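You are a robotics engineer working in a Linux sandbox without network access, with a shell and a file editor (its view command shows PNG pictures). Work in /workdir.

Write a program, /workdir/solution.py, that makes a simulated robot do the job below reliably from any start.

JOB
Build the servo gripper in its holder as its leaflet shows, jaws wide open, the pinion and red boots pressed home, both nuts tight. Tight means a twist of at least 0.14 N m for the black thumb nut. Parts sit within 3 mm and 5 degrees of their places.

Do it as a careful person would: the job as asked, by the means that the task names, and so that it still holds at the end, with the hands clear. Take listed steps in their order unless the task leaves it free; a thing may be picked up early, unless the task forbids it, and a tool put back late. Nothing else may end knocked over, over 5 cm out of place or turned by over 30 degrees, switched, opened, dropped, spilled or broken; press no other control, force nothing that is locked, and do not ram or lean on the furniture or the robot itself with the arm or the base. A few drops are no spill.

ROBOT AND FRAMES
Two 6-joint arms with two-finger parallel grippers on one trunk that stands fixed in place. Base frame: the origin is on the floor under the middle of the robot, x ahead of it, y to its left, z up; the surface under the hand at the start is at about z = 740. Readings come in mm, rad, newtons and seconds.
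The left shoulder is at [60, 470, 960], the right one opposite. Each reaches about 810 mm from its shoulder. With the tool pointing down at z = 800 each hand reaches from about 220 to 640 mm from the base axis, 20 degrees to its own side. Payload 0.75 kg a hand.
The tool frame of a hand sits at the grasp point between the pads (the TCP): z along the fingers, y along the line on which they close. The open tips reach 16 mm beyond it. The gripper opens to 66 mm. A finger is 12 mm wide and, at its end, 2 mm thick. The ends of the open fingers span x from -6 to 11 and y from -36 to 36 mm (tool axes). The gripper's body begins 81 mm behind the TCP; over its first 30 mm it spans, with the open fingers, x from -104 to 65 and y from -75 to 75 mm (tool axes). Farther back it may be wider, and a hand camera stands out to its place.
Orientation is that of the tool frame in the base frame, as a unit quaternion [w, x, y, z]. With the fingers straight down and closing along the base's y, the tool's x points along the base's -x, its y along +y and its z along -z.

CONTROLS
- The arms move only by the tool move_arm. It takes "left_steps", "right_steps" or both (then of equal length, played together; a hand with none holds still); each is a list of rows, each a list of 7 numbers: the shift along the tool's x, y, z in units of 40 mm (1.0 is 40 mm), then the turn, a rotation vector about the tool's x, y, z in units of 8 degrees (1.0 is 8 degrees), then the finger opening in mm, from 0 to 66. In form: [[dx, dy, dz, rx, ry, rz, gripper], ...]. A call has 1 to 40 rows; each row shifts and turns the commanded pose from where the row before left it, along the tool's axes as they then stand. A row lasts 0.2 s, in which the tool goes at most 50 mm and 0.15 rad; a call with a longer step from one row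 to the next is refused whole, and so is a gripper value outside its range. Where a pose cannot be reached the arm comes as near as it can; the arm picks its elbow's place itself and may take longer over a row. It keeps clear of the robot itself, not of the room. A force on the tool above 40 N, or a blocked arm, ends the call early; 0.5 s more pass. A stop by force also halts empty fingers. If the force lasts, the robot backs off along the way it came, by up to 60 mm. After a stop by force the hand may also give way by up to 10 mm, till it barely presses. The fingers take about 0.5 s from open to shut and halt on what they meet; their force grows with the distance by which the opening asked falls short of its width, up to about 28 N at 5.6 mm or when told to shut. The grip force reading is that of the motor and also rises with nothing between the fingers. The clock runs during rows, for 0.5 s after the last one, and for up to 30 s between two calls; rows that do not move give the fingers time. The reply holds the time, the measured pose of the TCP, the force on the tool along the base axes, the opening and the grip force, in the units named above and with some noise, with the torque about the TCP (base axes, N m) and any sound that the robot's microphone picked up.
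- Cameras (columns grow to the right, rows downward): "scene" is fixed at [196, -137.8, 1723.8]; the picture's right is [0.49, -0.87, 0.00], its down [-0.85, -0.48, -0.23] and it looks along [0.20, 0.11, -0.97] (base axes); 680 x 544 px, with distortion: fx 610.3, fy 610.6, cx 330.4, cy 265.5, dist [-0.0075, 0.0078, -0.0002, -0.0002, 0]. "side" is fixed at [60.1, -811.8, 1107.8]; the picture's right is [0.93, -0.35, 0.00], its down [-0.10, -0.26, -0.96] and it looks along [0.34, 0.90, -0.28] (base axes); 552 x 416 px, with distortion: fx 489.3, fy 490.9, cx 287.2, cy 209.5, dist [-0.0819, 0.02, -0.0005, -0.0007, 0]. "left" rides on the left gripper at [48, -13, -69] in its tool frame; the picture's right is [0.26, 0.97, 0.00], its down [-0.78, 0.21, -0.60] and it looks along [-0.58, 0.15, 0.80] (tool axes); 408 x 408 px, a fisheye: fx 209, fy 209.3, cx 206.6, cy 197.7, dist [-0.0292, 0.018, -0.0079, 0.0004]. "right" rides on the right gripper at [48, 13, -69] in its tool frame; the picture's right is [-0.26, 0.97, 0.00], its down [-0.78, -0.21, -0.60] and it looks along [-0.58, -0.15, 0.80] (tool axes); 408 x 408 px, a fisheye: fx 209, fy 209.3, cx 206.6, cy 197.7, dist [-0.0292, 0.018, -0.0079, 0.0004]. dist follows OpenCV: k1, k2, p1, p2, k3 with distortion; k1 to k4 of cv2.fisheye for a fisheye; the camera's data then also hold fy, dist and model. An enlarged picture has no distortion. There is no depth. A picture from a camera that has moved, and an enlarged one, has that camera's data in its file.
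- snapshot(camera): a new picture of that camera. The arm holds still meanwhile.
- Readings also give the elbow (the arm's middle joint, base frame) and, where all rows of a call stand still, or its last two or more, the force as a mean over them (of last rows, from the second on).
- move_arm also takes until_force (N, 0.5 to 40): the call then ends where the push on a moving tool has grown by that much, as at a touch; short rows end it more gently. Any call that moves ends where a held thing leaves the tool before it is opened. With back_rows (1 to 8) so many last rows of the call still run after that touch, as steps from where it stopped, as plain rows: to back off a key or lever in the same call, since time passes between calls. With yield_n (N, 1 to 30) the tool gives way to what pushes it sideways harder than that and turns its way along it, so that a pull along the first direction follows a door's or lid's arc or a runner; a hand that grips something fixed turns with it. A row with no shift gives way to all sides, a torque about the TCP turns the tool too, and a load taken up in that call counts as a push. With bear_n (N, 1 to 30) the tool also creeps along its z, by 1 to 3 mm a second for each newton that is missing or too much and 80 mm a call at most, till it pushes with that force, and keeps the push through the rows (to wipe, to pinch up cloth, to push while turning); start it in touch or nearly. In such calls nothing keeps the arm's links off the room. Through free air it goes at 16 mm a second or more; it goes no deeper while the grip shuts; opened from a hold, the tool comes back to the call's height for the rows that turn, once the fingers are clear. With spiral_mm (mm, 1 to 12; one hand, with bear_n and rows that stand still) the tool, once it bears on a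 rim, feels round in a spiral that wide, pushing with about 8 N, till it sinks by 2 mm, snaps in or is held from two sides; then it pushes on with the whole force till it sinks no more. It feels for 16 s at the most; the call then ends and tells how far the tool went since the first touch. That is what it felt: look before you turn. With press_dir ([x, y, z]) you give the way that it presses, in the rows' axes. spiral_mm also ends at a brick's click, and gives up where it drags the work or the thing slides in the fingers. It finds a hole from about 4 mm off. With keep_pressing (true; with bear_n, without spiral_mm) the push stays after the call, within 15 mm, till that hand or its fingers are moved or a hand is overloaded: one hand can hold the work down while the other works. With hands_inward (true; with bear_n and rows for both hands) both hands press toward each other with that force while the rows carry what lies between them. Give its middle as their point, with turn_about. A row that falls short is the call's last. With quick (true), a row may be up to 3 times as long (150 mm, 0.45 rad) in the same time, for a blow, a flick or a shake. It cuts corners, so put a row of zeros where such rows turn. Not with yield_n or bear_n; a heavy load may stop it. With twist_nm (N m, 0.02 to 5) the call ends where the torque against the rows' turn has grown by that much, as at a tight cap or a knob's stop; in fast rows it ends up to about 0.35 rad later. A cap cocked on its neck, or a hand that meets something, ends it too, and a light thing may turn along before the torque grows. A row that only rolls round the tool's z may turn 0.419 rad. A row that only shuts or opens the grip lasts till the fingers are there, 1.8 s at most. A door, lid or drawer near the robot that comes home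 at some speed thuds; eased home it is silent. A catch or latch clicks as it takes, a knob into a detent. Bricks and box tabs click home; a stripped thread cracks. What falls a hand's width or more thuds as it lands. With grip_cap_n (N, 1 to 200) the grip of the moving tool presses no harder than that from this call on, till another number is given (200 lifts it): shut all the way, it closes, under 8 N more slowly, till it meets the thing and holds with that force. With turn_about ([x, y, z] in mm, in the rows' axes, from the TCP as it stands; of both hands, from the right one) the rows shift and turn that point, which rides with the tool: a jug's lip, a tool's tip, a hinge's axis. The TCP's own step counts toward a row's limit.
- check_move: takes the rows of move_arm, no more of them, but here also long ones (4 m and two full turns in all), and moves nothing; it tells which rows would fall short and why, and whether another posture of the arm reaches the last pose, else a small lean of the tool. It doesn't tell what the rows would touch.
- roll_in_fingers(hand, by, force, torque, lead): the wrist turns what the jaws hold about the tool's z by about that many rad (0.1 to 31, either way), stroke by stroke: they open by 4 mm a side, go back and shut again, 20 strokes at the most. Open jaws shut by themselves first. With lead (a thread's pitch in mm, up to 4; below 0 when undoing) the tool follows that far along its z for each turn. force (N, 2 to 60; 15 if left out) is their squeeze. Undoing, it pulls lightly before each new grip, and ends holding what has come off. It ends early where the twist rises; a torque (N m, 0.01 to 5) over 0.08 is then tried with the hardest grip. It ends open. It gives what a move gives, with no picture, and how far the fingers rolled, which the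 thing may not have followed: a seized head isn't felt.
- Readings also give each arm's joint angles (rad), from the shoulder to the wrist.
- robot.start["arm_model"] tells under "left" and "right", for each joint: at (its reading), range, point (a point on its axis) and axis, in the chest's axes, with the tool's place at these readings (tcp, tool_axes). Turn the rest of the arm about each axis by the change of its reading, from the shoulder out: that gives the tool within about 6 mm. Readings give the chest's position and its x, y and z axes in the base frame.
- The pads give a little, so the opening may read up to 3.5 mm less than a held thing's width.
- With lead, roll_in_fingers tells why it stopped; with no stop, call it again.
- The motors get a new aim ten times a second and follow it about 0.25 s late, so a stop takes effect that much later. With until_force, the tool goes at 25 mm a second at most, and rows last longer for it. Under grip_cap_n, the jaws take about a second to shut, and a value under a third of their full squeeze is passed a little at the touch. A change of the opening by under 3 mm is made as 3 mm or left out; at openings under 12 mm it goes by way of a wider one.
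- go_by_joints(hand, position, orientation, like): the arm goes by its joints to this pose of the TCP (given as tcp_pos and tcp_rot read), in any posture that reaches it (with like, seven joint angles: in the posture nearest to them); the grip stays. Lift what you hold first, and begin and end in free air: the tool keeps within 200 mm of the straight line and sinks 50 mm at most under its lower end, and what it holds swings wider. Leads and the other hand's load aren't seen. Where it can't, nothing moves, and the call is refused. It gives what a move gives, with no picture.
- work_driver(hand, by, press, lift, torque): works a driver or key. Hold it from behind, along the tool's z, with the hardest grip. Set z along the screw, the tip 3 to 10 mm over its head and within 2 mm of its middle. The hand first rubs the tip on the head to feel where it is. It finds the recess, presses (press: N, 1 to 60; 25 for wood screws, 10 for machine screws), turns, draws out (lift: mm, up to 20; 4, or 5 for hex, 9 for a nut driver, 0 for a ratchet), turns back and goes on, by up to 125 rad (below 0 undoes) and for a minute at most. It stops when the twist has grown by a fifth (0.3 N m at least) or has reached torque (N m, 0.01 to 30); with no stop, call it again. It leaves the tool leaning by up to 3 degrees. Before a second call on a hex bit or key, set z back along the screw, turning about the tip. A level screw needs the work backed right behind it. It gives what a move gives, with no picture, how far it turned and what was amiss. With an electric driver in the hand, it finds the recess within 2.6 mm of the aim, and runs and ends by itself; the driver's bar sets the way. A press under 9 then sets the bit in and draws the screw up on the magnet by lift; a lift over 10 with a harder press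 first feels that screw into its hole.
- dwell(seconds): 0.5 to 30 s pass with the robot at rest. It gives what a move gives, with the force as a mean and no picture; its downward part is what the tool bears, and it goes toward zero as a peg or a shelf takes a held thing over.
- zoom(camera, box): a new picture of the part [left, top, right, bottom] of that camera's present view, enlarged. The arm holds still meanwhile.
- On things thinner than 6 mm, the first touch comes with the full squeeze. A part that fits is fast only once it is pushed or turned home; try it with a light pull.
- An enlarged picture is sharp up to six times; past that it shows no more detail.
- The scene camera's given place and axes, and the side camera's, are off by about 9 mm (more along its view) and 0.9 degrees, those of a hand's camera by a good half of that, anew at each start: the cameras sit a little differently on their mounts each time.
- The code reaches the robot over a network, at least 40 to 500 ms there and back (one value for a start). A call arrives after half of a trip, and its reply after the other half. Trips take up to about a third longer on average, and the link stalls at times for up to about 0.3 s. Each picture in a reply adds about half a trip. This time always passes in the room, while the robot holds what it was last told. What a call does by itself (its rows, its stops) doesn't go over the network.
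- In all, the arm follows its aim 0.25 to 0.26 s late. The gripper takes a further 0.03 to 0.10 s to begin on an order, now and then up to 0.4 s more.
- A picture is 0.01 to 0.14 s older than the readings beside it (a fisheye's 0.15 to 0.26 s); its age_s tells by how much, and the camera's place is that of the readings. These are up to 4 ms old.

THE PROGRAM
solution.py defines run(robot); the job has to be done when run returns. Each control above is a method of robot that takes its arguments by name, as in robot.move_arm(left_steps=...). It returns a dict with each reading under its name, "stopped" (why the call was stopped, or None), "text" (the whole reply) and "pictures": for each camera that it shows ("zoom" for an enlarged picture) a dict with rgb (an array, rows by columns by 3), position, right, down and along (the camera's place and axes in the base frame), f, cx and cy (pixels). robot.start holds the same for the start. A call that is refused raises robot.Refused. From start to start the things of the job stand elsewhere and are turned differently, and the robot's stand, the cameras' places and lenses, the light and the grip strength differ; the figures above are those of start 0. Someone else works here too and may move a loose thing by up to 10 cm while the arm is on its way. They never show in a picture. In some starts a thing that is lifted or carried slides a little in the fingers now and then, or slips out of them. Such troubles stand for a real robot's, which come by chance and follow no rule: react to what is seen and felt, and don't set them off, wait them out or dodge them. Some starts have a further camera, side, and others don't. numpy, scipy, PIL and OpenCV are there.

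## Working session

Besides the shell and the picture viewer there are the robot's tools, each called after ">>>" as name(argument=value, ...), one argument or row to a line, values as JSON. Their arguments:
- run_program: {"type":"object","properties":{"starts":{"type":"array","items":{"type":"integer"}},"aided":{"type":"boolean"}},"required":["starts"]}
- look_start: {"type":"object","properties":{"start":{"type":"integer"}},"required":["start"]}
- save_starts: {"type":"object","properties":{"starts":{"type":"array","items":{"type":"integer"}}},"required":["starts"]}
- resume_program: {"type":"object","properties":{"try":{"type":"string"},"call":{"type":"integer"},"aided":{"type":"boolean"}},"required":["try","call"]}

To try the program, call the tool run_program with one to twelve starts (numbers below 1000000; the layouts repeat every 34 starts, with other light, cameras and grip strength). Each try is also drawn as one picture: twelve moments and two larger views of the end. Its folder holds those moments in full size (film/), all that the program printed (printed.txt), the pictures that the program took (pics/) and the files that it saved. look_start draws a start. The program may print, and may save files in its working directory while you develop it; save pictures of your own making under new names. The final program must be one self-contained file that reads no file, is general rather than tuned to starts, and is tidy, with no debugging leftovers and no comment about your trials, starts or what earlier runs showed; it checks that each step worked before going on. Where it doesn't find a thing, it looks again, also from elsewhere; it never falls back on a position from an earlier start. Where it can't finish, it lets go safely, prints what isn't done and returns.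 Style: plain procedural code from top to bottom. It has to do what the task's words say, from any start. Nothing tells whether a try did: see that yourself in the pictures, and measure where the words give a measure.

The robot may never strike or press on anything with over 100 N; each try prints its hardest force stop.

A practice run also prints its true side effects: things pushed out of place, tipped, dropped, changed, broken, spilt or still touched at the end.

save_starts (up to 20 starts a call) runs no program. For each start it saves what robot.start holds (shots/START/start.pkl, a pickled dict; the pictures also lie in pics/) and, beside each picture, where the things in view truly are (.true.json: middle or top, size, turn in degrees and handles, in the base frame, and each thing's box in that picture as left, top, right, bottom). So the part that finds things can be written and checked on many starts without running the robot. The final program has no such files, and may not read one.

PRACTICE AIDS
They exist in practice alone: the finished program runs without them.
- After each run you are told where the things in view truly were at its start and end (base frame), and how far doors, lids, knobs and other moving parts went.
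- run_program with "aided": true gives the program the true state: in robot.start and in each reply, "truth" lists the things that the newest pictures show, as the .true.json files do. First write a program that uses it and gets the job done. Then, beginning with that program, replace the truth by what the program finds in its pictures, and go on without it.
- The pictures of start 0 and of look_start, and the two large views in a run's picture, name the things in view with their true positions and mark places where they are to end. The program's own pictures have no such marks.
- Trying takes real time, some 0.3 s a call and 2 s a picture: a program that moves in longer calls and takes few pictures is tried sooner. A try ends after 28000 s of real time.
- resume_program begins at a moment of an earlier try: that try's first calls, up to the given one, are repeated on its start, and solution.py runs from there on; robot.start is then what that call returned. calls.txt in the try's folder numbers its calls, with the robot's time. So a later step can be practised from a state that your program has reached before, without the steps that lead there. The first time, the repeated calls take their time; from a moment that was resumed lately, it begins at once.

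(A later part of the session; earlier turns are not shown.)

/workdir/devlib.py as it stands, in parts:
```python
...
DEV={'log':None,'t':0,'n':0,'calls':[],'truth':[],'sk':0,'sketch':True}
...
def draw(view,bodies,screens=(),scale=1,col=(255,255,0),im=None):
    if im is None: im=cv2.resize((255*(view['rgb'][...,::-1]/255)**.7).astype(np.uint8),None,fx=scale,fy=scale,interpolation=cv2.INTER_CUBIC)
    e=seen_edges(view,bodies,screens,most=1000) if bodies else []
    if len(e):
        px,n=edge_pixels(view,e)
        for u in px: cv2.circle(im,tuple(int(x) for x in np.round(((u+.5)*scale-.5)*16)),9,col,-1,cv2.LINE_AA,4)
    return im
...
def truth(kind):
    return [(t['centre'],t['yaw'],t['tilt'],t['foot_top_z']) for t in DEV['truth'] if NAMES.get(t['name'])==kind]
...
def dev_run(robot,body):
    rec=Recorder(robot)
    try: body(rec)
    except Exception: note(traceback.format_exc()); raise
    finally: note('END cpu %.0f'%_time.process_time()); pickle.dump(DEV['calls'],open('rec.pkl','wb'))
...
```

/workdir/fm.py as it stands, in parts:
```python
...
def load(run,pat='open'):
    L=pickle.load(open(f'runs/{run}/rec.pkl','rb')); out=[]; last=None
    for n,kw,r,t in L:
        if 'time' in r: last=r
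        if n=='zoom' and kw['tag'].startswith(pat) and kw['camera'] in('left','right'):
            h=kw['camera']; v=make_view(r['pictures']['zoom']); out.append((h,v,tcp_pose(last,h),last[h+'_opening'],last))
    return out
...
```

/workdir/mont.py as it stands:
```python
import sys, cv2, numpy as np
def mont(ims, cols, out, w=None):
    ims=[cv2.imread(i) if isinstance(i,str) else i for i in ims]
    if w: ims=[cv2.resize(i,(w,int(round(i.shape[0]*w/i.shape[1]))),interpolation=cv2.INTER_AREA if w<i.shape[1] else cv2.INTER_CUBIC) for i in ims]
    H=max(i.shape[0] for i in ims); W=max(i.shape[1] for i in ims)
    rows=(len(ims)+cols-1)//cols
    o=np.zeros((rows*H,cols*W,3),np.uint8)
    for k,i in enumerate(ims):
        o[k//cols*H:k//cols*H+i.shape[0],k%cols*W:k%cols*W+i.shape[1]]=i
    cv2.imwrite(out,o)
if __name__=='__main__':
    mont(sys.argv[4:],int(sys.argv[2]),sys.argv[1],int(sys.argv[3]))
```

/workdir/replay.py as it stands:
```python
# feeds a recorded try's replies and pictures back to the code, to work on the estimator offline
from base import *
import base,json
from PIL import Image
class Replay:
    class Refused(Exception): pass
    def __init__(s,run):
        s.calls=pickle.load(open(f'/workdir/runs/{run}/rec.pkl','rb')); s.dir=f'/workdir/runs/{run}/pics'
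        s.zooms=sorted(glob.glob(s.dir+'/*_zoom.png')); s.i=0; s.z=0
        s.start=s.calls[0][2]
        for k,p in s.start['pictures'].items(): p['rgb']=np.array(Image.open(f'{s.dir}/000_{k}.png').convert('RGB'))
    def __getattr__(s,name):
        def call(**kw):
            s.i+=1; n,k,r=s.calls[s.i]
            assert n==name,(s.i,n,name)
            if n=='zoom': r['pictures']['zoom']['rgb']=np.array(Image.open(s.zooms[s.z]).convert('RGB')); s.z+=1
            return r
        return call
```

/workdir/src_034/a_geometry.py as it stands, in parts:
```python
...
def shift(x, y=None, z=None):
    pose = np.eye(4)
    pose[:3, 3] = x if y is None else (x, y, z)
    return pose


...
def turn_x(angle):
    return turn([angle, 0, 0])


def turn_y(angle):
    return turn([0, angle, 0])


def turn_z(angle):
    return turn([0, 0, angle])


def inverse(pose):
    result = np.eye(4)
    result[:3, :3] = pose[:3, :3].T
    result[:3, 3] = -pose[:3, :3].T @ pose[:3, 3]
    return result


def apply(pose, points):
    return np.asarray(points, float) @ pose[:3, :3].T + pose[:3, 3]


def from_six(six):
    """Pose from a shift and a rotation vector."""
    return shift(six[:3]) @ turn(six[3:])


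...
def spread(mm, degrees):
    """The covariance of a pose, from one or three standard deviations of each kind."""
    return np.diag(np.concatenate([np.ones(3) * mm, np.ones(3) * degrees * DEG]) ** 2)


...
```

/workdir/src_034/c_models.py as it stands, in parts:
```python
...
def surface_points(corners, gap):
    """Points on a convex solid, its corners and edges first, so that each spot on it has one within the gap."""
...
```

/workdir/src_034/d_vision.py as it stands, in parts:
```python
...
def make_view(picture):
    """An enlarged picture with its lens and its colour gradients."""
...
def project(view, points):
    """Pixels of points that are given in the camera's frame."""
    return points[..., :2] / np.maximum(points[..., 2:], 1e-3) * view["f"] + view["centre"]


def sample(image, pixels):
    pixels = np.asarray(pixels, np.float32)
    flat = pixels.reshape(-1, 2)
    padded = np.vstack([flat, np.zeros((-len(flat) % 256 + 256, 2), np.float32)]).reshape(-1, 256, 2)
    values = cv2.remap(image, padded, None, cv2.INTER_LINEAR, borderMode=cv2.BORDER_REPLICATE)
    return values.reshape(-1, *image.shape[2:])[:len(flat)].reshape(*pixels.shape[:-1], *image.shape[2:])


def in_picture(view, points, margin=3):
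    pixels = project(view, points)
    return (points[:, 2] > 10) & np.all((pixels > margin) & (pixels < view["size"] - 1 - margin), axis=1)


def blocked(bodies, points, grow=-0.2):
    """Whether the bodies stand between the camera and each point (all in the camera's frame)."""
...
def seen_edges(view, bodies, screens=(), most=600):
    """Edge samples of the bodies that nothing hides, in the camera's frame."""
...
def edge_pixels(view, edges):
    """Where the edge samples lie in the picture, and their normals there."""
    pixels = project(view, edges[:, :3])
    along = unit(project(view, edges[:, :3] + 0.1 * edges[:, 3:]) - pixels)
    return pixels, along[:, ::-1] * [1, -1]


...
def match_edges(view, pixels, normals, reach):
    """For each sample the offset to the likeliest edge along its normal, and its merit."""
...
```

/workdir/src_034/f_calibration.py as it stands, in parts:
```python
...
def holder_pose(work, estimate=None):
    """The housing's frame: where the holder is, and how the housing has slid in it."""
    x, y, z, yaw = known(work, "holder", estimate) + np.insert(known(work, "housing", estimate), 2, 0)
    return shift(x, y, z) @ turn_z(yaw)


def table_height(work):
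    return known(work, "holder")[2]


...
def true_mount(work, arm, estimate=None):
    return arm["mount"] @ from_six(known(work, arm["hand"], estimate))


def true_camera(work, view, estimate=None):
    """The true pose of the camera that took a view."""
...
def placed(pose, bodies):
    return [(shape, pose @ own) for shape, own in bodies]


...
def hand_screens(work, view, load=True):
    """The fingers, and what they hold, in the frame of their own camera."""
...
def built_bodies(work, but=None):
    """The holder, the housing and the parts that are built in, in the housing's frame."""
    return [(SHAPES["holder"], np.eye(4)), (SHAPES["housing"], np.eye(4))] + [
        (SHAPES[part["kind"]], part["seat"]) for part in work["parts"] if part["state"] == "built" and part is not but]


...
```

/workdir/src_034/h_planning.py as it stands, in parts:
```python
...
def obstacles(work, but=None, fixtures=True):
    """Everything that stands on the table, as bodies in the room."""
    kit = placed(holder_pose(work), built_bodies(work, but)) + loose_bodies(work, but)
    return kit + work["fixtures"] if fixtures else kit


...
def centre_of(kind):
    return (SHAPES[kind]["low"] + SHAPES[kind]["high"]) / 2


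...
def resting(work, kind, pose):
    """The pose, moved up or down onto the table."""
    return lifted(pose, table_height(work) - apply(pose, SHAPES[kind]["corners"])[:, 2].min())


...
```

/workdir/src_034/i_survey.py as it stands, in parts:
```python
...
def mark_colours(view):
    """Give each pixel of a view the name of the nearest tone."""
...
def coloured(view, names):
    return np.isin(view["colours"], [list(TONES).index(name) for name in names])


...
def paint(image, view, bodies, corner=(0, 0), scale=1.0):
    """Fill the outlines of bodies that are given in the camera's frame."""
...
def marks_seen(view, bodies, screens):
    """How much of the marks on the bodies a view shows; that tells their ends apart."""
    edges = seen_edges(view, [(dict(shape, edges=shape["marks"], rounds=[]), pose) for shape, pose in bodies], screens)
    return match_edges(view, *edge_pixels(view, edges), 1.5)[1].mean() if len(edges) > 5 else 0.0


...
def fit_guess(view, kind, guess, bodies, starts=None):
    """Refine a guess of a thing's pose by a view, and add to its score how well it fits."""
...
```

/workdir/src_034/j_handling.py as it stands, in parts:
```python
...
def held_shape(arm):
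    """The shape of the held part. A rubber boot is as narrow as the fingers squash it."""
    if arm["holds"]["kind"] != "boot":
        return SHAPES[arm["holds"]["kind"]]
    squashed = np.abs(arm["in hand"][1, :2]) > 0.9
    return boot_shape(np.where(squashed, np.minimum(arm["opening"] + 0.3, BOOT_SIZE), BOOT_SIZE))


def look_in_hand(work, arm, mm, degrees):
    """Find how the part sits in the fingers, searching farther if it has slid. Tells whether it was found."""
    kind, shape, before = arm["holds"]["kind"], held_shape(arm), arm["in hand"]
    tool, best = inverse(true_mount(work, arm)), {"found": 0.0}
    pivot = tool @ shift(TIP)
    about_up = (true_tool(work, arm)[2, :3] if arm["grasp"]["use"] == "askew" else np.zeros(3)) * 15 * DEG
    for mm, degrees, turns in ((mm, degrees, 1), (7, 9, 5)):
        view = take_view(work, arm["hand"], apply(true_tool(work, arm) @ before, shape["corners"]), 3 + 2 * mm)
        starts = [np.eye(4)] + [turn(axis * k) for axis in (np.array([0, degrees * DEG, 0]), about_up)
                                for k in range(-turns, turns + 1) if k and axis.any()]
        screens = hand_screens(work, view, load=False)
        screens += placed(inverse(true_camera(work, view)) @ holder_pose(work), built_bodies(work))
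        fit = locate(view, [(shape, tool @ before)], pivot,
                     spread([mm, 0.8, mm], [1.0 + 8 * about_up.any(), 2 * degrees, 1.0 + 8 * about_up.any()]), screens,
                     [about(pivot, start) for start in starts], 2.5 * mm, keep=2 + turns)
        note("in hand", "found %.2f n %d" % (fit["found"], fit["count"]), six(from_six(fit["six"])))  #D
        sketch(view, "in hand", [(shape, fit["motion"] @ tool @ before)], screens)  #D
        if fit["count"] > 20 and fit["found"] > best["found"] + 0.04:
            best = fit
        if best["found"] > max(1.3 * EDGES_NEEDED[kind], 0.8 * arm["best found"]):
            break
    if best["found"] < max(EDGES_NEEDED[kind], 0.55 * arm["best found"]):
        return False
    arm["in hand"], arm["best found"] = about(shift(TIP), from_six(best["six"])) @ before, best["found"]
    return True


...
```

```bash
cd /workdir; cat dev_solution.py; cat devlib.py; cat base.py; grep -l Replay *.py; cat drv_full.py; du -sh runs; df -h /workdir | tail -1
```

```text
import sys; sys.path.insert(0,'/workdir')
from base import *
import base
def run(robot):
    DEV['sketch']=True
    dev_run(robot,base.run)
# development helpers, exec'd into the program's namespace
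import pickle,os,json,sys,traceback,time as _time
DEV={'log':None,'t':0,'n':0,'calls':[],'truth':[],'sk':0,'sketch':True}
UNKNOWNS['side']=slice(55,55)
_known=known
def known(work,name,estimate=None): return np.zeros(6) if name=='side' else _known(work,name,estimate)
np.set_printoptions(suppress=True,linewidth=200,precision=2)
NAMES={'gripper housing':'holder','guide plate':'plate','gripper cover':'cover','gripper servo':'servo','rack jaw':'rack','pinion':'pinion','black thumb nut':'nut','finger boot':'boot'}
def note(*a):
    import re
    s=re.sub(r'\[ ','[',re.sub(' +',' ',' '.join(str(x) for x in a)))
    print('%d %.0f %s'%(DEV['n'],DEV['t'],s),file=DEV['log'] or sys.stdout,flush=True)
def six(T):
    x=to_six(T); x[3:]/=DEG; return x.round(1)
def describe(g):
    T=g['pose']; return 'at %s z %s x %s'%(apply(T,TIP).round(),T[:3,2].round(2),T[:3,0].round(2))
def true_pose(n,ce,yaw):
    T=shift(ce[0],ce[1],740)@turn_z(yaw*DEG)
    if n=='rack': T=T@shift(25.5,-6.4,0)
    if n=='boot': T=T@shift(0,0,9.4)@turn_y(-np.pi/2)@shift(0,0,-12)
    return T
def draw(view,bodies,screens=(),scale=1,col=(255,255,0),im=None):
    if im is None: im=cv2.resize((255*(view['rgb'][...,::-1]/255)**.7).astype(np.uint8),None,fx=scale,fy=scale,interpolation=cv2.INTER_CUBIC)
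    e=seen_edges(view,bodies,screens,most=1000) if bodies else []
    if len(e):
        px,n=edge_pixels(view,e)
        for u in px: cv2.circle(im,tuple(int(x) for x in np.round(((u+.5)*scale-.5)*16)),9,col,-1,cv2.LINE_AA,4)
    return im
def sketch(view,tag,bodies=(),screens=()):
    if not DEV['sketch']: return
    os.makedirs('dbg',exist_ok=True); im=draw(view,bodies,screens,1.25); DEV['sk']+=1
    cv2.putText(im,'%d %s'%(DEV['n'],tag),(3,14),0,.5,(255,255,255),1); cv2.imwrite('dbg/%04d_%03d_%s.jpg'%(DEV['n'],DEV['sk']%1000,tag.replace(' ','_')),im)
def truth(kind):
    return [(t['centre'],t['yaw'],t['tilt'],t['foot_top_z']) for t in DEV['truth'] if NAMES.get(t['name'])==kind]
def peek(work,tag,point=None,size=45):
    """pictures for my own eyes"""
    p=apply(holder_pose(work),[0,0,65]) if point is None else point
    for cam in('side',):
        if cam in work['lenses']: sketch(take_view(work,cam,p+size*np.vstack([np.eye(3),-np.eye(3)]),0),'peek '+tag)
class Recorder:
    def __init__(s,robot): s.r=robot; s.start=robot.start; s.Refused=robot.Refused; DEV['truth']=robot.start.get('truth',[]); DEV['log']=open('log.txt','w'); DEV['calls'].append(('start',{},s.slim(robot.start)))
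    def slim(s,r): return dict(r,pictures={k:{a:b for a,b in p.items() if a!='rgb'} for k,p in (r.get('pictures') or {}).items()})
    def __getattr__(s,name):
        def call(**kw):
            r=getattr(s.r,name)(**kw); DEV['n']+=1; DEV['t']=r.get('time',DEV['t']); DEV['truth']=r.get('truth',DEV['truth'])
            DEV['calls'].append((name,kw,s.slim(r))); DEV['last']=r
            extra=[l for l in r['text'].split('\n') if not l.startswith(('stops so far','left_','right_','chest','time','left joints','right joints'))] if 'time' in r else []
            if extra: note('TEXT',' / '.join(extra)[:260])
            return r
        return call
def checkpoint(work,tag):
    note('CHECKPOINT',tag,'cpu %.0f'%_time.process_time()); work['time']=DEV['t']; pickle.dump({k:v for k,v in work.items() if k!='robot'},open('state_%d.pkl'%DEV['n'],'wb'))
def dev_run(robot,body):
    rec=Recorder(robot)
    try: body(rec)
    except Exception: note(traceback.format_exc()); raise
    finally: note('END cpu %.0f'%_time.process_time()); pickle.dump(DEV['calls'],open('rec.pkl','wb'))
def survey_truth(work,T):
    t=[t for t in T if t['name']=='gripper housing'][0]
    work['estimate'][:4]=[*t['centre'][:2],740,t['yaw']*DEG]; work['doubt'][:4,:4]=np.diag([16,16,4,.0005])
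    seen=set()
    for t in T:
        k=NAMES.get(t['name']); key=(k,tuple(t['centre']))
        if k and k!='holder' and key not in seen: seen.add(key); work['parts'].append(dict(kind=k,state='loose',failed=[],pose=true_pose(k,t['centre'],t['yaw'])))
    hx,hy=work['estimate'][:2]
    a=np.array([[hx+168,y,740] for y in(hy-260,hy+260)]+[[hx+256,y,z] for y in(hy-260,hy+260) for z in(740,1010)])
    work['fixtures']=[(make_shape([{'corners':a,'edges':segment(a[0],a[1])}]),np.eye(4))]

def check_survey(work,T):
    for p in work['parts']:
        if p['state']!='loose': continue
        if p['pose'] is None: note('SURVEY',p['kind'],'MISSING'); continue
        c=[true_pose(p['kind'],t['centre'],t['yaw']) for t in T if NAMES.get(t['name'])==p['kind']]
        if not c: continue
        m=centre_of(p['kind']); t=min(c,key=lambda t:np.linalg.norm(apply(t,m)-apply(p['pose'],m)))
        note('SURVEY',p['kind'],(apply(p['pose'],m)-apply(t,m)).round(1),round(wrap(yaw_of(p['pose']@inverse(t)),2*np.pi/(1 if p['kind']=='boot' else SYMMETRY[p['kind']]))/DEG,1))

def resumed(robot,folder,n):
    work=pickle.load(open('/workdir/runs/%s/state_%d.pkl'%(folder,n),'rb')); work['robot']=robot; DEV['n']=n; work.setdefault('heard','')
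    for a in work['arms'].values(): take_readings(a,robot.start)
    return work
def begin(robot):
    """fresh start, or the checkpoint whose readings match"""
    import glob
    DEV['sketch']=True
    if robot.start['time']>0.5:
        for f in sorted(glob.glob('/workdir/runs/*/state_*.pkl'),reverse=True):
            w=pickle.load(open(f,'rb'))
            if all(np.abs(np.delete(robot.start[h+'_joint angles'],2)-w['arms'][h]['joints']).max()<.05 for h in HANDS) and f.split('/')[-2].split('_')[1]==os.getcwd().split('_')[-1] and abs(w.get('time',robot.start['time'])-robot.start['time'])<3:
                note('RESUMED',f); return resumed(robot,f.split('/')[-2],int(f.split('_')[-1][:-4]))
        raise Exception('no checkpoint')
    work=start_work(robot)
    work['parts']=[dict(kind=k,state='loose',failed=[],pose=None) for k,_ in STEPS]
    T=list(robot.start['truth'])
    note('HOLDER',find_holder(work),known(work,'holder'),truth('holder'))
    T+=DEV['truth']
    for a in work['arms'].values(): calibrate(work,a)
    survey(work); check_survey(work,T+DEV['truth'])
    checkpoint(work,'surveyed')
    return work
import os
os.environ.setdefault('OMP_NUM_THREADS','1'); os.environ.setdefault('OPENBLAS_NUM_THREADS','1')
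import pickle,sys,glob,re
import numpy as np
for f in sorted(glob.glob('/workdir/src/*.py'))+['/workdir/devlib.py']: exec(compile(open(f).read(),f,'exec'))
from mont import mont
DEV['sketch']=False
class Still:
    def __init__(s,n): s.start=pickle.load(open(f'/workdir/shots/{n}/start.pkl','rb'))
def all_truth(n):
    import json
    T=[]
    for f in glob.glob(f'/workdir/shots/{n}/pics/*.true.json'):
        j=json.load(open(f)); T+=j if isinstance(j,list) else j['things']
    return T
replay.py
t14.py
t17.py
t18.py
t26.py
import sys; sys.path.insert(0,'/workdir')
from base import *
import base
def run(robot): dev_run(robot,body)
def body(robot):
    work=base.begin(robot)
    done=sum(p['state']=='built' for p in work['parts'])
    for kind,seat in SEATS[done:]:
        for attempt in range(3):
            try: ok=build_in(work,kind,seat); break
            except Slipped:
                ok=False; give_up_hold(work); survey(work); note('SLIPPED',kind,truth(kind))
                T=[t for t in truth(kind) if t[2]>5 and t[3][0]<745]
                if T and kind!='boot':
                    p=np.array(T[0][0]); sketch(take_view(work,'scene',p+50*np.vstack([np.eye(3),-np.eye(3)]),0),'fallen')
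                    if kind!='cover': break
        note('STEP',kind,ok,truth(kind),truth('holder'))
        checkpoint(work,'done '+kind)
        if not ok: return
    for a in work['arms'].values(): park(work,a)
13G	runs
/dev/vda        252G   15G   67G  19% /
```

```bash
cd /workdir; diff -r src src_034 && echo same; cat > t74.py <<'E'
# replays a run and dumps the views of boots and of built parts
from replay import *
import base
run=sys.argv[1]; os.makedirs('/tmp/rp/'+run,exist_ok=True); os.chdir('/tmp/rp/'+run)
OUT=[]; LAST={}
tv=base.take_view
def take(work,camera,*a,**k):
    v=tv(work,camera,*a,**k); LAST['v']=v; LAST['eye']=true_camera(work,v); LAST['screens']=hand_screens(work,v); LAST['n']=DEV['n']; return v
base.take_view=take
def slim(v): return {'rgb':np.uint8(v['raw']),'f':v['f'],'cx':v['centre'][0],'cy':v['centre'][1]}
mv=base.make_view
def make(p): return dict(mv(p),raw=p['rgb'])
base.make_view=make
lp=base.look_at_part
def look_part(work,camera,part,mm,deg):
    before=part['pose']; r=lp(work,camera,part,mm,deg)
    if part['kind']=='boot': OUT.append(dict(what='part',n=LAST['n'],camera=camera,pic=slim(LAST['v']),eye=LAST['eye'],screens=LAST['screens'],before=before,after=part['pose'],r=r,bodies=obstacles(work,but=part,fixtures=False),table=table_height(work),truth=truth('boot')))
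    return r
base.look_at_part=look_part
lh=base.look_in_hand
def look_hand(work,arm,mm,deg):
    r=lh(work,arm,mm,deg)
    if arm['holds']['kind']=='boot': OUT.append(dict(what='hand',n=LAST['n'],camera=arm['hand'],pic=slim(LAST['v']),eye=LAST['eye'],screens=hand_screens(work,LAST['v'],load=False),pose=inverse(true_mount(work,arm))@arm['in hand'],shape=held_shape(arm),r=r,use=arm['grasp']['use'],found=arm['best found'],bodies=placed(holder_pose(work),built_bodies(work)),truth=truth('boot')))
    return r
base.look_in_hand=look_hand
lb=base.look_at_built
def look_built(work,camera,part,heights=(0,)):
    r=lb(work,camera,part,heights)
    OUT.append(dict(what='built',kind=part['kind'],n=LAST['n'],camera=camera,pic=slim(LAST['v']),eye=LAST['eye'],screens=LAST['screens'],pose=holder_pose(work)@part['seat'],r=r,bodies=placed(holder_pose(work),built_bodies(work,but=part)),truth=truth(part['kind'])))
    return r
base.look_at_built=look_built
mc=base.mark_colours
def mark(v):
    OUT.append(dict(what='mat',n=DEV['n'],camera=v['camera'],pic=slim(v))) if sum(o['what']=='mat' for o in OUT)<2 else None
    return mc(v)
base.mark_colours=mark
try: dev_run(Replay(run),base.run)
except Exception as e: print('ended',repr(e)[:200])
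pickle.dump(OUT,open('/tmp/rp/%s.pkl'%run,'wb')); print(run,len(OUT),DEV['n'])
E
(for s in 35 48 34 36 37 43; do python3 t74.py 034_start$s; done > /tmp/rp_a.txt 2>&1 &) ; (for s in 40 44 51 42 50 46; do python3 t74.py 034_start$s; done > /tmp/rp_b.txt 2>&1 &); sleep 240; cat /tmp/rp_a.txt /tmp/rp_b.txt
```

```text
same
ended AssertionError((97, 'move_arm', 'zoom'))
034_start35 2 96
ended AssertionError((88, 'move_arm', 'zoom'))
034_start48 2 87
The gripper is built.
034_start34 46 880
ended AssertionError((79, 'move_arm', 'zoom'))
034_start40 5 78
The gripper is built.
034_start44 37 868
ended ValueError('operands could not be broadcast together with shapes (408,408,3) (545,680,3) ')
034_start51 2 90
```

```bash
cd /workdir; pkill -f t74.py; sleep 1; pkill -f t74.py; ls runs/034_start35/pics | tail -3; ls runs/034_start35/pics | wc -l; sed -i "s|s.zooms=sorted(glob.glob(s.dir+'/\*_zoom.png'))|s.zooms=sorted(glob.glob(s.dir+'/*_zoom.png'),key=lambda f:int(f.split('/')[-1].split('_')[0]))|" replay.py; grep -n "zooms=" replay.py; ps aux | grep t74 | head
```

```text
993_zoom.png
999_zoom.json
999_zoom.png
534
9:        s.zooms=sorted(glob.glob(s.dir+'/*_zoom.png'),key=lambda f:int(f.split('/')[-1].split('_')[0])); s.i=0; s.z=0
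agent    12474  0.0  0.0   4320  2664 ?        S    16:43   0:00 grep t74
```

```bash
cd /workdir; pkill -f t74.py; sleep 1; pkill -f t74.py; sleep 1; (for s in 35 48 36 37 43; do python3 t74.py 034_start$s; done > /tmp/rp_a.txt 2>&1 &) ; (for s in 40 51 42 50 46; do python3 t74.py 034_start$s; done > /tmp/rp_b.txt 2>&1 &); sleep 570; cat /tmp/rp_a.txt /tmp/rp_b.txt
```

```text
The gripper is built.
034_start35 52 979
not built in: boot
034_start48 40 944
The gripper is built.
034_start36 44 856
a jaw is not wide open
034_start40 76 1214
The gripper is built.
034_start51 46 985
The gripper is built.
034_start42 41 876
The gripper is built.
034_start50 37 909
```

```bash
cd /workdir; cat src/l_nuts.py; sed -n 100,140p src/c_models.py
```

```text
# ---------------------------------------------------------------------------
# Running a nut down. The studs lie too far off for a hand that points straight
# down, so the leaning hand swings about the stud's axis, stroke by stroke.
# ---------------------------------------------------------------------------

PITCH, STROKE_GAP, TIGHT_TWIST = 1.0, 4.5, 0.14
STROKE_ANGLES = -np.arange(144) * 2.5 * DEG
POST_EDGES = block(-6, 6, -8, 8, 28, 49.5)["edges"][::2, :3]

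# Grasps for the strokes. The high ones keep the fingers farther from the jaws' posts.
STROKE_GRASPS = (grasps_in(np.eye(4), [(0, 0, 8, 0, 21.4, 0)], np.arange(0, 56, 5))
                 + grasps_in(np.eye(4), [(2, 0, 10, 0, 21.4, 1.0)], np.arange(25, 51, 2.5)))


def post_room(work, tools, width):
    """For each pose of the tool, how far its fingers stay from the jaws' posts, shut and open."""
    posts = np.vstack([apply(holder_pose(work) @ part["seat"], POST_EDGES) for part in work["parts"]
                       if part["kind"] == "rack" and part["state"] == "built"])
    points = (posts - tools[:, None, :3, 3]) @ tools[:, :3, :3]
    points[..., 1] = np.abs(points[..., 1])
    rooms = [depth_outside(FINGERS[1]["solids"], points.reshape(-1, 3) - [0, half, 0])
             for half in (width / 2 - 0.5, width / 2 + STROKE_GAP)]
    return np.minimum(*rooms).reshape(len(tools), -1).min(axis=1)


def stroke_runs(work, arm, pose, grasp, room, reach=np.inf):
    """Over two clockwise turns of a nut's pose, the unbroken runs of angles at which the grasp works."""
    nut = (SHAPES["nut"], pose)
    bodies = [body for body in obstacles(work) if body[0] is not nut[0] or np.linalg.norm((body[1] - pose)[:2, 3]) > 10]
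    tools = np.array([pose @ turn_z(angle) @ grasp["pose"] for angle in STROKE_ANGLES])
    works = (posture_cost(arm, tools) < 6) & (post_room(work, tools, grasp["width"]) > room)
    works &= np.linalg.norm(wrist_of(arm, tools), axis=1) < reach
    for k in np.nonzero(works[::2])[0] * 2:
        works[k:k + 2] &= crowding_cost(work, bodies, nut, tools[k], grasp["width"] + 2 * STROKE_GAP) < 6
    joints, runs = joints_for(arm, tools), [[]]
    for turns, k in itertools.product((0, 1), range(len(tools))):
        if not works[k] or np.abs(joints[k] - joints[k - 1]).max() > 0.13:
            runs.append([])
        if works[k]:
            runs[-1].append(STROKE_ANGLES[k] - 2 * np.pi * turns)
    return runs


def stroke_range(work, arm, pose, grasp, room, reach=np.inf):
    return np.array(max(stroke_runs(work, arm, pose, grasp, room, reach), key=len))


def in_rows(angles):
    """A run of angles, thinned out to one for each row."""
    return np.linspace(angles[0], angles[-1], (len(angles) + 1) // 3 + 1)


def best_stroke(work, pose):
    """The arm, the grasp and the angles for the widest strokes, up to half a turn; None if there is no room for any."""
    for room, reach, enough in ((3.5, 590, 12), (2.5, 592, 10), (1.2, 593, 7), (0.5, 595, 5), (0.5, np.inf, 3)):
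        choices = [(arm, grasp, stroke_range(work, arm, pose, grasp, room, reach))
                   for arm in work["arms"].values() for grasp in STROKE_GRASPS]
        choices = [choice for choice in choices if len(choice[2]) > enough]
        note(room, sorted([(len(r) * 2.5 - 2.5, a["hand"][0], round(np.arccos(-g["pose"][2, 2]) / DEG, 1), round(apply(g["pose"], TIP)[0])) for a, g, r in choices])[::-1][:6])  #D
        if choices:
            merits = [np.log(min(len(angles), 85)) - 0.2 * grasp["cost"] for _, grasp, angles in choices]
            arm, grasp, angles = choices[np.argmax(merits)]
            return arm, grasp, in_rows(angles[max(len(angles) - 73, 0) // 2:][:73])
    return None


def stroke_path(arm, pose, grasp, angles):
    """Joint angles for the hand to follow the nut through these turns, down its thread."""
    poses = [lifted(pose, (angle - angles[0]) * PITCH / (2 * np.pi)) @ turn_z(angle) for angle in angles]
    return np.array([reachable_joints(arm, turned @ grasp["pose"]) for turned in poses])


def start_thread(work, arm, seat):
    """Turn the nut that has just been set on its stud as far as the hand goes."""
    pose = holder_pose(work) @ lifted(seat, seat_miss(work, arm, seat)[2] - 3)
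    angles = in_rows(np.append(0.0, stroke_runs(work, arm, lifted(pose, 3), arm["grasp"], 2.0)[0][1:85]))
    note("start thread", angles[[0, -1]] / DEG, truth("nut"))  #D
    follow(work, arm, stroke_path(arm, pose, {"pose": inverse(arm["in hand"])}, angles))
    note("started", arm["force"].round(), arm["torque"], truth("nut"))  #D


def feel_stroke(work, arm, path, step, idle=None):
    """Follow a stroke so many rows at a time. Gives the twist after each piece, and whether the nut was firm.

    It is firm when the twist exceeds that of the idle stroke, or when the fingers walk off it.
    """
    twists = []
    for first in range(1, len(path), step):
        piece = path[first:first + step]
        stopped = follow(work, arm, piece)
        twists.append(arm["torque"][2])
        walked = np.linalg.norm(miss(work, arm, tool_pose(arm, piece[-1]))[0][:2])
        note("  piece", "%.2f idle %.2f walked %.1f" % (twists[-1], -9 if idle is None else idle[len(twists) - 1], walked), arm["opening"], arm["force"].round(), [t[1] for t in truth("nut")], [t[3][0] for t in truth("nut")], [t[0][1] for t in truth("rack")])  #D
        if idle is not None and (stopped or walked > 4 or twists[-1] - idle[len(twists) - 1] > TIGHT_TWIST):
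            return twists, True
    return twists, False


def tighten(work, part, firm_strokes):
    """Turn a nut down till so many strokes in a row have found it firm. Tells whether it is tight on its seat."""
    stroke = best_stroke(work, holder_pose(work) @ part["seat"])
    if stroke is None:
        return False
    arm, grasp, angles = stroke
    opening, drop = grasp["width"] + 2 * STROKE_GAP, (angles[0] - angles[-1]) * PITCH / (2 * np.pi)

    def nut_pose(height):
        return holder_pose(work) @ lifted(part["seat"], height)

    def tool_at(height, angle):
        return nut_pose(height) @ turn_z(angle) @ grasp["pose"]

    make_room(work, arm)
    travel(work, arm, tool_at(34, angles[0]), opening)
    look_at_housing(work, arm["hand"])
    height = part["height"]
    note("tighten", arm["hand"], describe(grasp), angles[[0, -1]] / DEG, height)  #D
    sink(work, arm, tool_at(height, angles[0]), (12, 4, 0))
    idle, firm, turned = None, 0, 0.0
    while firm < firm_strokes and turned < part["height"] + 3.5:
        if not any(settle(work, arm, tool_at(height, angles[0]), ()) for _ in range(3)):
            break
        near_seat = height < 2.0
        if near_seat and idle is None:
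            idle = feel_stroke(work, arm, stroke_path(arm, nut_pose(height), grasp, angles), 4)[0]
            reached = len(angles) - 1
        else:
            arm["bound"] = True
            if not -4.5 < grip(work, arm, "nut") - grasp["width"] < 1.5:
                break
            level = height - miss(work, arm, tool_at(height, angles[0]))[0][2] - 1.5
            path = stroke_path(arm, nut_pose(level), grasp, angles)
            twists, is_firm = feel_stroke(work, arm, path, 4 if near_seat else len(path), idle)
            reached = min(4 * len(twists), len(angles) - 1) if near_seat else len(angles) - 1
            firm = firm + 1 if is_firm else 0
            turned += drop * max(reached / (len(angles) - 1), 0.3)
            height = max(height - drop * reached / (len(angles) - 1), 0)
            set_grip(work, arm, opening)
            arm["bound"] = False
        if firm < firm_strokes:
            if np.abs(miss(work, arm, tool_at(height, angles[reached]))[0][:2]).max() > 2.5:
                nudge(work, arm, tool_at(height, angles[reached]))
            follow(work, arm, stroke_path(arm, nut_pose(height), grasp, angles)[reached - 1::-1])
            note("back", miss(work, arm, tool_at(height, angles[0]))[0].round(1), arm["force"].round(), [t[1] for t in truth("nut")])  #D
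    let_go(work, arm, grasp["width"] + 1)
    housing_touched(work)
    off = look_at_seated(work, arm["hand"], part)
    peek(work, "tightened")  #D
    part["height"] = height if off is None else max(off[2], 0)
    if not is_seated("nut", off) and firm < firm_strokes:
        lose(part)
    return firm >= firm_strokes and part["height"] < 2.5
FINGERS = {side: finger_shape(side) for side in SIDES}


def surface_points(corners, gap):
    """Points on a convex solid, its corners and edges first, so that each spot on it has one within the gap."""
    weights = np.array([(a, b, 30 - a - b) for a in range(31) for b in range(31 - a)]) / 30
    triangles, points = corners[ConvexHull(corners).simplices], list(corners)
    for shares in (weights[weights.min(axis=1) == 0], weights):
        surface = (shares @ triangles).reshape(-1, 3)
        gaps = np.linalg.norm(surface[:, None] - points, axis=2).min(axis=1)
        while gaps.max() > gap:
            points.append(surface[np.argmax(gaps)])
            gaps = np.minimum(gaps, np.linalg.norm(surface - points[-1], axis=1))
    return np.array(points)


def hand_points():
    """The gripper's bar, its two camera housings and the wrist."""
    solids = [block(-25, 25, -76, 76, -110, -80), block(38, 65, -25, 25, -86, -57),
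              block(-104, -62, -23, 23, -125, -87), block(-45, 32, -32, 32, -235, -110)]
    return np.vstack([surface_points(solid["corners"], gap) for solid, gap in zip(solids, (7, 7, 10, 18))])


TIP = np.array([4.2, 0.0, 15.0])
HAND_POINTS = hand_points()
HAND_CORNERS = HAND_POINTS[ConvexHull(HAND_POINTS).vertices]
FINGER_POINTS = np.vstack([surface_points(piece, gap) for piece, gap in zip(FINGERS[1]["pieces"], (3, 6))])


def finger_points(opening):
    return np.vstack([(FINGER_POINTS + [0, opening / 2, 0]) * [1, side, 1] for side in SIDES])


def finger_bodies(tool, opening):
    return [(FINGERS[side], tool @ shift(0, side * opening / 2, 0)) for side in SIDES]
```

```bash
cd /workdir; cat > t75.py <<'E'
from base import *
import collections
R=collections.defaultdict(list)
for f in sorted(glob.glob('/tmp/rp/034_*.pkl')):
    run=f[-6:-4]
    for o in pickle.load(open(f,'rb')):
        if o['what']!='built': continue
        v=mark_colours(make_view(o['pic'])); k=o['kind']; tc=inverse(o['eye'])
        pose=o['pose']@from_six(o['r'] if o['r'] is not None else np.zeros(6))
        own=paint(np.zeros(v['rgb'].shape[:2],np.uint8),v,[(SHAPES[k],tc@pose)])
        pix=np.argwhere(own>0)[::37,::-1].astype(float)
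        # surface samples facing the camera
        pts=np.vstack([surface_points(p,4) for p in SHAPES[k]['pieces']]) if k not in R.get('_p',{}) else R['_p'][k]
        R.setdefault('_p',{}) if '_p' in R else R.__setitem__('_p',{})
        R['_p'][k]=pts
        P=apply(tc@pose,pts); P=P[in_picture(v,P)]
        P=P[~blocked([(SHAPES[k],tc@pose)],P)]; P=P[~blocked(o['screens']+placed(tc,o['bodies']),P,grow=.6)]
        share=sample(coloured(v,COLOURS[k]).astype(np.float32),project(v,P)).mean() if len(P) else -1
        R[k].append((round(float(share),2),run,o['n'],o['camera'][0],len(P),o['r'] is not None))
for k,l in R.items():
    if k=='_p': continue
    l.sort(); print(k,len(l),'median',l[len(l)//2][0],l[:22 if k=='boot' else 6])
E
sleep 200; cat /tmp/rp_a.txt /tmp/rp_b.txt | grep 034; python3 t75.py
```

```text
034_start35 52 979
034_start48 40 944
034_start36 44 856
034_start37 37 964
034_start43 37 872
034_start40 76 1214
034_start51 46 985
034_start42 41 876
034_start50 37 909
servo 13 median 0.85 [(0.56, '42', 104, 'l', 76, True), (0.73, '36', 103, 'r', 81, True), (0.77, '40', 132, 'r', 86, True), (0.78, '50', 136, 'r', 85, True), (0.81, '43', 124, 'r', 90, True), (0.83, '48', 101, 'l', 87, True)]
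plate 11 median 0.91 [(0.89, '34', 176, 'l', 490, True), (0.9, '35', 151, 'l', 497, True), (0.9, '37', 177, 'l', 495, True), (0.9, '43', 176, 'l', 478, True), (0.9, '51', 221, 'l', 497, True), (0.91, '36', 146, 'l', 500, True)]
pinion 11 median 0.55 [(0.44, '42', 223, 'r', 63, True), (0.52, '43', 243, 'r', 65, True), (0.52, '48', 211, 'r', 65, True), (0.53, '40', 255, 'r', 64, True), (0.54, '37', 230, 'l', 64, True), (0.55, '51', 276, 'l', 66, True)]
rack 108 median 0.81 [(0.06, '43', 762, 'l', 24, False), (0.08, '42', 764, 'r', 49, True), (0.09, '40', 903, 'l', 26, True), (0.1, '51', 844, 'l', 25, True), (0.13, '35', 832, 'l', 29, True), (0.25, '48', 660, 'l', 33, True)]
cover 11 median 0.84 [(0.73, '43', 391, 'r', 121, True), (0.79, '50', 363, 'r', 112, True), (0.81, '48', 336, 'l', 104, True), (0.82, '42', 380, 'r', 130, True), (0.84, '37', 434, 'l', 103, True), (0.84, '44', 392, 'l', 122, True)]
nut 58 median 0.44 [(0.0, '40', 659, 'l', 28, False), (0.0, '40', 666, 'r', 41, False), (0.06, '40', 663, 'r', 40, False), (0.21, '44', 707, 'l', 39, True), (0.25, '37', 812, 'l', 40, True), (0.25, '51', 515, 'l', 39, True)]
boot 76 median 0.68 [(0.0, '35', 958, 'l', 49, True), (0.0, '35', 962, 'l', 63, False), (0.0, '35', 979, 's', 69, True), (0.0, '40', 1119, 's', 63, False), (0.01, '40', 1010, 'l', 50, True), (0.03, '40', 1014, 'r', 63, False), (0.06, '40', 1122, 'r', 63, False), (0.1, '40', 1128, 'r', 56, True), (0.12, '40', 1143, 's', 63, False), (0.12, '40', 1152, 'r', 32, True), (0.15, '50', 835, 'r', 47, True), (0.23, '42', 795, 'l', 55, True), (0.24, '40', 1146, 'r', 63, False), (0.27, '40', 1170, 'r', 63, False), (0.35, '40', 1167, 's', 63, False), (0.38, '35', 865, 'r', 49, True), (0.4, '35', 860, 'l', 54, True), (0.43, '42', 790, 'r', 62, True), (0.43, '43', 786,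 'l', 49, True), (0.45, '37', 946, 'l', 63, True), (0.47, '40', 1173, 'r', 63, True), (0.48, '34', 865, 'r', 56, True)]
```

```bash
cd /workdir; cat > t75.py <<'E'
from base import *
L=[];ims=[]
for f in sorted(glob.glob('/tmp/rp/034_*.pkl')):
    run=f[-6:-4]
    for o in pickle.load(open(f,'rb')):
        if o['what']!='built' or o['kind']!='boot': continue
        v=mark_colours(make_view(o['pic'])); k=o['kind']; tc=inverse(o['eye'])
        pose=o['pose']@from_six(o['r'] if o['r'] is not None else np.zeros(6))
        z=lambda: np.zeros(v['rgb'].shape[:2],np.uint8)
        own=paint(z(),v,[(SHAPES[k],tc@pose)])>paint(z(),v,o['screens'])
        s=coloured(v,['red'])[own].mean()
        L.append((round(float(s),2),run,o['n'],o['camera'][0],o['r'] is not None))
        if .1<s<.85 and run!='40':
            im=draw(v,[(SHAPES[k],tc@pose)],o['screens']); cv2.putText(im,'%s %d %.2f'%(run,o['n'],s),(3,14),0,.5,(255,255,255),1); cv2.imwrite('/tmp/b%d.png'%len(ims),im); ims.append('/tmp/b%d.png'%len(ims))
L.sort(); print(L[:36]); 
if ims: mont('v/a.png',4,400,ims[:12]) if False else os.system('python3 mont.py v/a.png 4 400 '+' '.join(ims[:12]))
print(len(ims))
E
python3 t75.py
cat > t76.py <<'E'
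from base import *
import time
BOX=[turn_z(a*np.pi/2)@r for r in (np.eye(4),turn_x(np.pi),turn_x(np.pi/2),turn_y(np.pi/2)) for a in range(4)]
for f in sorted(glob.glob('/tmp/rp/034_*.pkl')):
    run=f[-6:-4]
    for o in pickle.load(open(f,'rb')):
        if o['what']=='hand':
            v=make_view(o['pic']); sc=o['screens']+placed(inverse(o['eye']),o['bodies'])
            print(run,o['n'],'hand',o['use'],o['r'],'found %.2f marks %.2f'%(o['found'],marks_seen(v,[(o['shape'],o['pose'])],sc)))
E
python3 t76.py | awk '{k=$1; if(k!=p) printf "\n%s:",k; p=k; printf " %s%s(%s/%s)", $2, substr($4,1,1), $7, $9}'
```

```text
[(0.0, '35', 958, 'l', True), (0.0, '35', 962, 'l', False), (0.0, '35', 979, 's', True), (0.0, '40', 1010, 'l', True), (0.0, '40', 1119, 's', False), (0.01, '40', 1128, 'r', True), (0.02, '40', 1014, 'r', False), (0.02, '40', 1152, 'r', True), (0.03, '40', 1143, 's', False), (0.06, '40', 1122, 'r', False), (0.12, '40', 1167, 's', False), (0.18, '40', 1125, 'r', True), (0.24, '40', 1146, 'r', False), (0.28, '40', 1170, 'r', False), (0.3, '40', 1149, 'r', True), (0.3, '40', 1173, 'r', True), (0.89, '40', 1197, 'l', True), (0.93, '50', 835, 'r', True), (0.96, '42', 790, 'r', True), (0.96, '43', 852, 'l', True), (0.97, '34', 767, 'r', True), (0.97, '35', 860, 'l', True), (0.97, '36', 837, 'l', True), (0.97, '36', 841, 'l', True), (0.97, '37', 946, 'l', True), (0.97, '40', 1102, 'l', True), (0.97, '40', 1106, 'l', True), (0.97, '42', 795, 'l', True), (0.97, '42', 857, 'l', True), (0.97, '42', 861, 'l', True), (0.97, '43', 791, 'r', True), (0.97, '44', 785, 'r', True), (0.97, '44', 849, 'l', True), (0.97, '44', 868, 's', True), (0.97, '48', 686, 'l', True), (0.97, '51', 868, 'l', True)]
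0

34: 737b(0.56/0.79) 740b(0.59/0.67) 744b(0.59/0.71) 752b(0.58/0.76) 800m(0.60/0.77) 804m(0.63/0.78) 830b(0.64/0.03) 833b(0.58/0.79) 837b(0.47/0.81) 843b(0.60/0.36)
35: 797m(0.45/0.60) 800m(0.47/0.62) 827b(0.59/0.75) 830b(0.62/0.46) 834b(0.60/0.56) 845b(0.59/0.64) 894a(0.40/0.46) 898a(0.45/0.58) 925b(0.46/0.34) 928b(0.51/0.33) 932b(0.50/0.34) 941b(0.71/0.92)
36: 717b(0.66/0.11) 720b(0.66/0.68) 724b(0.67/0.72) 733b(0.66/0.25) 779m(0.46/0.47) 782m(0.45/0.36) 808b(0.71/0.84) 811b(0.68/0.75) 815b(0.67/0.77) 821b(0.63/0.48)
37: 856b(0.63/0.79) 859b(0.60/0.50) 863b(0.60/0.60) 870b(0.54/0.60) 916b(0.65/0.48) 919b(0.62/0.62) 923b(0.53/0.54) 932b(0.54/0.50)
40: 75a(0.56/0.93) 78a(0.55/0.92) 898b(0.59/0.31) 901b(0.61/0.33) 905b(0.63/0.22) 920b(0.60/0.15) 929b(0.63/0.21) 939b(0.65/0.18) 949b(0.65/0.21) 963b(0.63/0.16) 974b(0.63/0.24) 983b(0.65/0.24) 991b(0.72/0.92) 1042m(0.56/0.70) 1045m(0.54/0.69) 1072b(0.62/0.70) 1075b(0.51/0.51) 1079b(0.49/0.57) 1086b(0.53/0.65)
42: 759b(0.58/0.42) 762b(0.63/0.74) 766b(0.57/0.67) 775b(0.62/0.72) 823b(0.68/0.82) 827b(0.67/0.55) 831b(0.65/0.59) 841b(0.58/0.69)
43: 757b(0.56/0.89) 760b(0.58/0.80) 764b(0.57/0.60) 772b(0.65/0.81) 820b(0.61/0.71) 824b(0.59/0.63) 828b(0.57/0.66) 838b(0.57/0.57)
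44: 753b(0.58/0.83) 756b(0.57/0.46) 760b(0.53/0.44) 770b(0.59/0.77) 818b(0.70/0.89) 821b(0.70/0.68) 825b(0.69/0.79) 833b(0.61/0.75)
48: 654b(0.63/0.70) 658b(0.62/0.78) 662b(0.61/0.78) 669b(0.69/0.82) 718a(0.39/0.46)
50: 799b(0.64/0.78) 802b(0.54/0.35) 806b(0.53/0.45) 815b(0.57/0.20) 862b(0.56/0.65) 865b(0.57/0.52) 869b(0.56/0.57) 876b(0.57/0.53)
51: 839b(0.62/0.83) 842b(0.63/0.69) 846b(0.62/0.68) 852b(0.60/0.76) 901m(0.53/0.49) 904m(0.57/0.53) 931b(0.63/0.81) 934b(0.61/0.69) 938b(0.58/0.73) 951b(0.59/0.69)
```

```bash
cd /workdir; cat > t76.py <<'E'
from base import *
import base,time
MM=float(sys.argv[1])
def marks(view,bodies,screens):
    edges=seen_edges(view,[(dict(s,edges=s['marks'],rounds=[]),p) for s,p in bodies],screens)
    return match_edges(view,*edge_pixels(view,edges),max(1.5,MM*view['f']/edges[:,2].mean()))[1].mean() if len(edges)>5 else 0.0
base.marks_seen=marks
RS=[turn_y(-np.pi/2),turn_x(np.pi/2),np.eye(4),turn_x(np.pi)]
for f in sorted(glob.glob('/tmp/rp/034_*.pkl')):
    run=f[-6:-4]; line=[]
    for o in pickle.load(open(f,'rb')):
        if o['what']=='hand' and sys.argv[2]=='h':
            v=make_view(o['pic']); sc=o['screens']+placed(inverse(o['eye']),o['bodies'])
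            line.append('%d%s:%.2f'%(o['n'],o['use'][0],marks(v,[(o['shape'],o['pose'])],sc)))
        if o['what']=='part' and sys.argv[2]=='p':
            v=dict(make_view(o['pic']),eye=o['eye'],screens=o['screens']); work={'estimate':np.r_[0,0,o['table'],np.zeros(52)]}
            pose=o['before']; c=shift(centre_of('boot')); sc=[]
            for T in [turn_z(a*np.pi/2)@r for r in (np.eye(4),turn_x(np.pi)) for a in (0,1)]+[r@turn_z(a*np.pi/2) for r in (turn_x(np.pi/2),turn_x(-np.pi/2),turn_y(np.pi/2),turn_y(-np.pi/2)) for a in (0,1)]:
                p=resting(work,'boot',pose@c@T@inverse(c))
                sc.append(fit_guess(v,'boot',{'pose':p,'doubt':spread([2.5,2.5,1.5],[1.5,1.5,5]),'score':0},o['bodies'],[np.eye(4)])['score'])
            line.append('%d%s:%.2f/%.2f%s'%(o['n'],o['camera'][0],sc[0],max(sc[1:]),'' if sc[0]>max(sc[1:]) else '!%d'%np.argmax(sc)))
    print(run,' '.join(line),flush=True)
E
(python3 t76.py 0.5 h > /tmp/h.txt; python3 t76.py 0.0 p > /tmp/p0.txt) & python3 t76.py 0.5 p; wait; cat /tmp/p0.txt /tmp/h.txt
```

```text
34 728r:1.00/0.80 733r:0.95/0.75 788r:0.95/0.96!11 796r:0.95/0.86 812r:1.02/1.07!10 817s:1.05/0.96 821l:1.02/1.09!8 826l:0.95/1.05!8
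35 787l:1.18/1.03 792l:0.98/1.01!1 808l:1.01/0.99 813s:1.18/1.09 817l:1.08/1.01 823l:0.95/0.85 883r:0.94/0.81 888r:0.90/0.70 906r:0.69/0.94!6 911s:0.75/1.18!6 915l:0.80/1.14!6 916l:0.80/1.10!6 921l:0.71/1.03!6
36 708r:1.11/1.19!10 713r:1.00/1.13!10 769l:1.05/0.91 774l:0.94/0.75 790l:0.82/0.98!1 795s:0.88/0.84 799l:1.18/1.17 804l:1.10/1.03
37 847l:1.11/1.02 852l:0.98/0.73 906l:1.13/1.14!8 912l:0.99/1.05!9
40 61l:1.07/0.99 69l:0.95/0.93 86l:0.94/1.10!6 91s:0.79/1.07!6 137s:0.81/1.08!6 888l:0.62/1.02!6 889l:0.69/1.06!6 894l:0.66/0.93!6 1033r:1.03/0.94 1038r:0.86/0.75 1053r:0.94/0.83 1058s:1.12/1.04 1062l:1.01/0.87 1067l:0.91/0.69
42 748r:1.06/1.08!8 754r:0.91/1.05!9 813l:1.11/0.89 818l:1.03/0.78
43 748l:1.00/0.88 753l:0.97/0.83 808l:1.02/0.82 816l:0.93/0.80
44 743r:0.98/0.95 749r:1.00/0.77 807l:1.12/1.00 814l:1.06/0.80
48 645l:1.03/0.82 650l:0.96/0.77 707r:0.92/0.67 712r:0.83/0.68
50 790r:1.01/0.84 795r:0.96/0.69 853r:1.02/0.81 858r:0.94/0.73
51 829l:1.02/0.86 830l:1.01/0.82 835l:1.01/0.74 889r:0.87/0.89!4 890r:0.92/0.93!10 897r:0.86/0.80 912r:0.90/0.93!10 917s:1.13/1.06 921l:1.03/0.92 927l:1.01/0.75
34 728r:0.99/0.79 733r:0.94/0.69 788r:0.95/0.96!10 796r:0.93/0.84 812r:0.69/1.07!10 817s:0.96/0.92 821l:0.79/1.09!8 826l:0.69/1.04!9
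35 787l:1.18/1.03 792l:0.96/0.98!1 808l:1.01/0.91 813s:1.18/1.09 817l:1.08/1.00 823l:0.93/0.85 883r:0.88/0.81 888r:0.86/0.67 906r:0.68/0.91!6 911s:0.75/1.18!6 915l:0.79/1.14!6 916l:0.79/1.09!6 921l:0.70/1.03!6
36 708r:0.91/1.19!10 713r:0.68/1.13!10 769l:1.04/0.90 774l:0.91/0.72 790l:0.82/0.97!1 795s:0.86/0.74 799l:1.18/1.17 804l:1.01/1.02!5
37 847l:1.11/1.02 852l:0.98/0.72 906l:1.13/1.14!8 912l:0.85/1.05!9
40 61l:1.07/0.95 69l:0.84/0.89!7 86l:0.93/1.10!6 91s:0.78/1.07!6 137s:0.81/1.08!6 888l:0.60/1.01!6 889l:0.66/1.03!6 894l:0.62/0.90!6 1033r:1.02/0.94 1038r:0.85/0.74 1053r:0.93/0.83 1058s:1.12/1.04 1062l:1.01/0.87 1067l:0.90/0.65
42 748r:1.06/1.08!8 754r:0.76/1.05!9 813l:1.11/0.89 818l:1.03/0.78
43 748l:0.99/0.82 753l:0.94/0.77 808l:0.96/0.79 816l:0.89/0.80
44 743r:0.98/0.94 749r:1.00/0.77 807l:1.12/1.00 814l:1.06/0.80
48 645l:1.00/0.77 650l:0.94/0.74 707r:0.91/0.66 712r:0.83/0.62
50 790r:1.00/0.81 795r:0.95/0.67 853r:1.00/0.81 858r:0.86/0.73
51 829l:1.01/0.85 830l:0.96/0.81 835l:1.00/0.71 889r:0.84/0.88!11 890r:0.91/0.93!10 897r:0.85/0.80 912r:0.90/0.93!10 917s:1.13/1.06 921l:1.01/0.92 927l:1.01/0.74
34 737b:0.89 740b:0.77 744b:0.76 752b:0.77 800m:0.77 804m:0.78 830b:0.72 833b:0.79 837b:0.81 843b:0.53
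35 797m:0.78 800m:0.63 827b:0.85 830b:0.66 834b:0.69 845b:0.72 894a:0.48 898a:0.61 925b:0.38 928b:0.38 932b:0.37 941b:0.92
36 717b:0.75 720b:0.87 724b:0.86 733b:0.69 779m:0.47 782m:0.45 808b:0.89 811b:0.80 815b:0.80 821b:0.72
37 856b:0.81 859b:0.63 863b:0.67 870b:0.66 916b:0.78 919b:0.68 923b:0.65 932b:0.62
40 75a:0.93 78a:0.92 898b:0.38 901b:0.45 905b:0.43 920b:0.34 929b:0.45 939b:0.39 949b:0.39 963b:0.43 974b:0.44 983b:0.45 991b:0.92 1042m:0.79 1045m:0.70 1072b:0.81 1075b:0.78 1079b:0.77 1086b:0.80
42 759b:0.83 762b:0.74 766b:0.72 775b:0.73 823b:0.84 827b:0.68 831b:0.71 841b:0.73
43 757b:0.89 760b:0.82 764b:0.83 772b:0.85 820b:0.87 824b:0.75 828b:0.78 838b:0.82
44 753b:0.87 756b:0.80 760b:0.81 770b:0.82 818b:0.89 821b:0.74 825b:0.80 833b:0.81
48 654b:0.91 658b:0.83 662b:0.84 669b:0.86 718a:0.61
50 799b:0.78 802b:0.60 806b:0.66 815b:0.84 862b:0.82 865b:0.71 869b:0.65 876b:0.83
51 839b:0.88 842b:0.85 846b:0.83 852b:0.84 901m:0.53 904m:0.59 931b:0.90 934b:0.78 938b:0.78 951b:0.78
```

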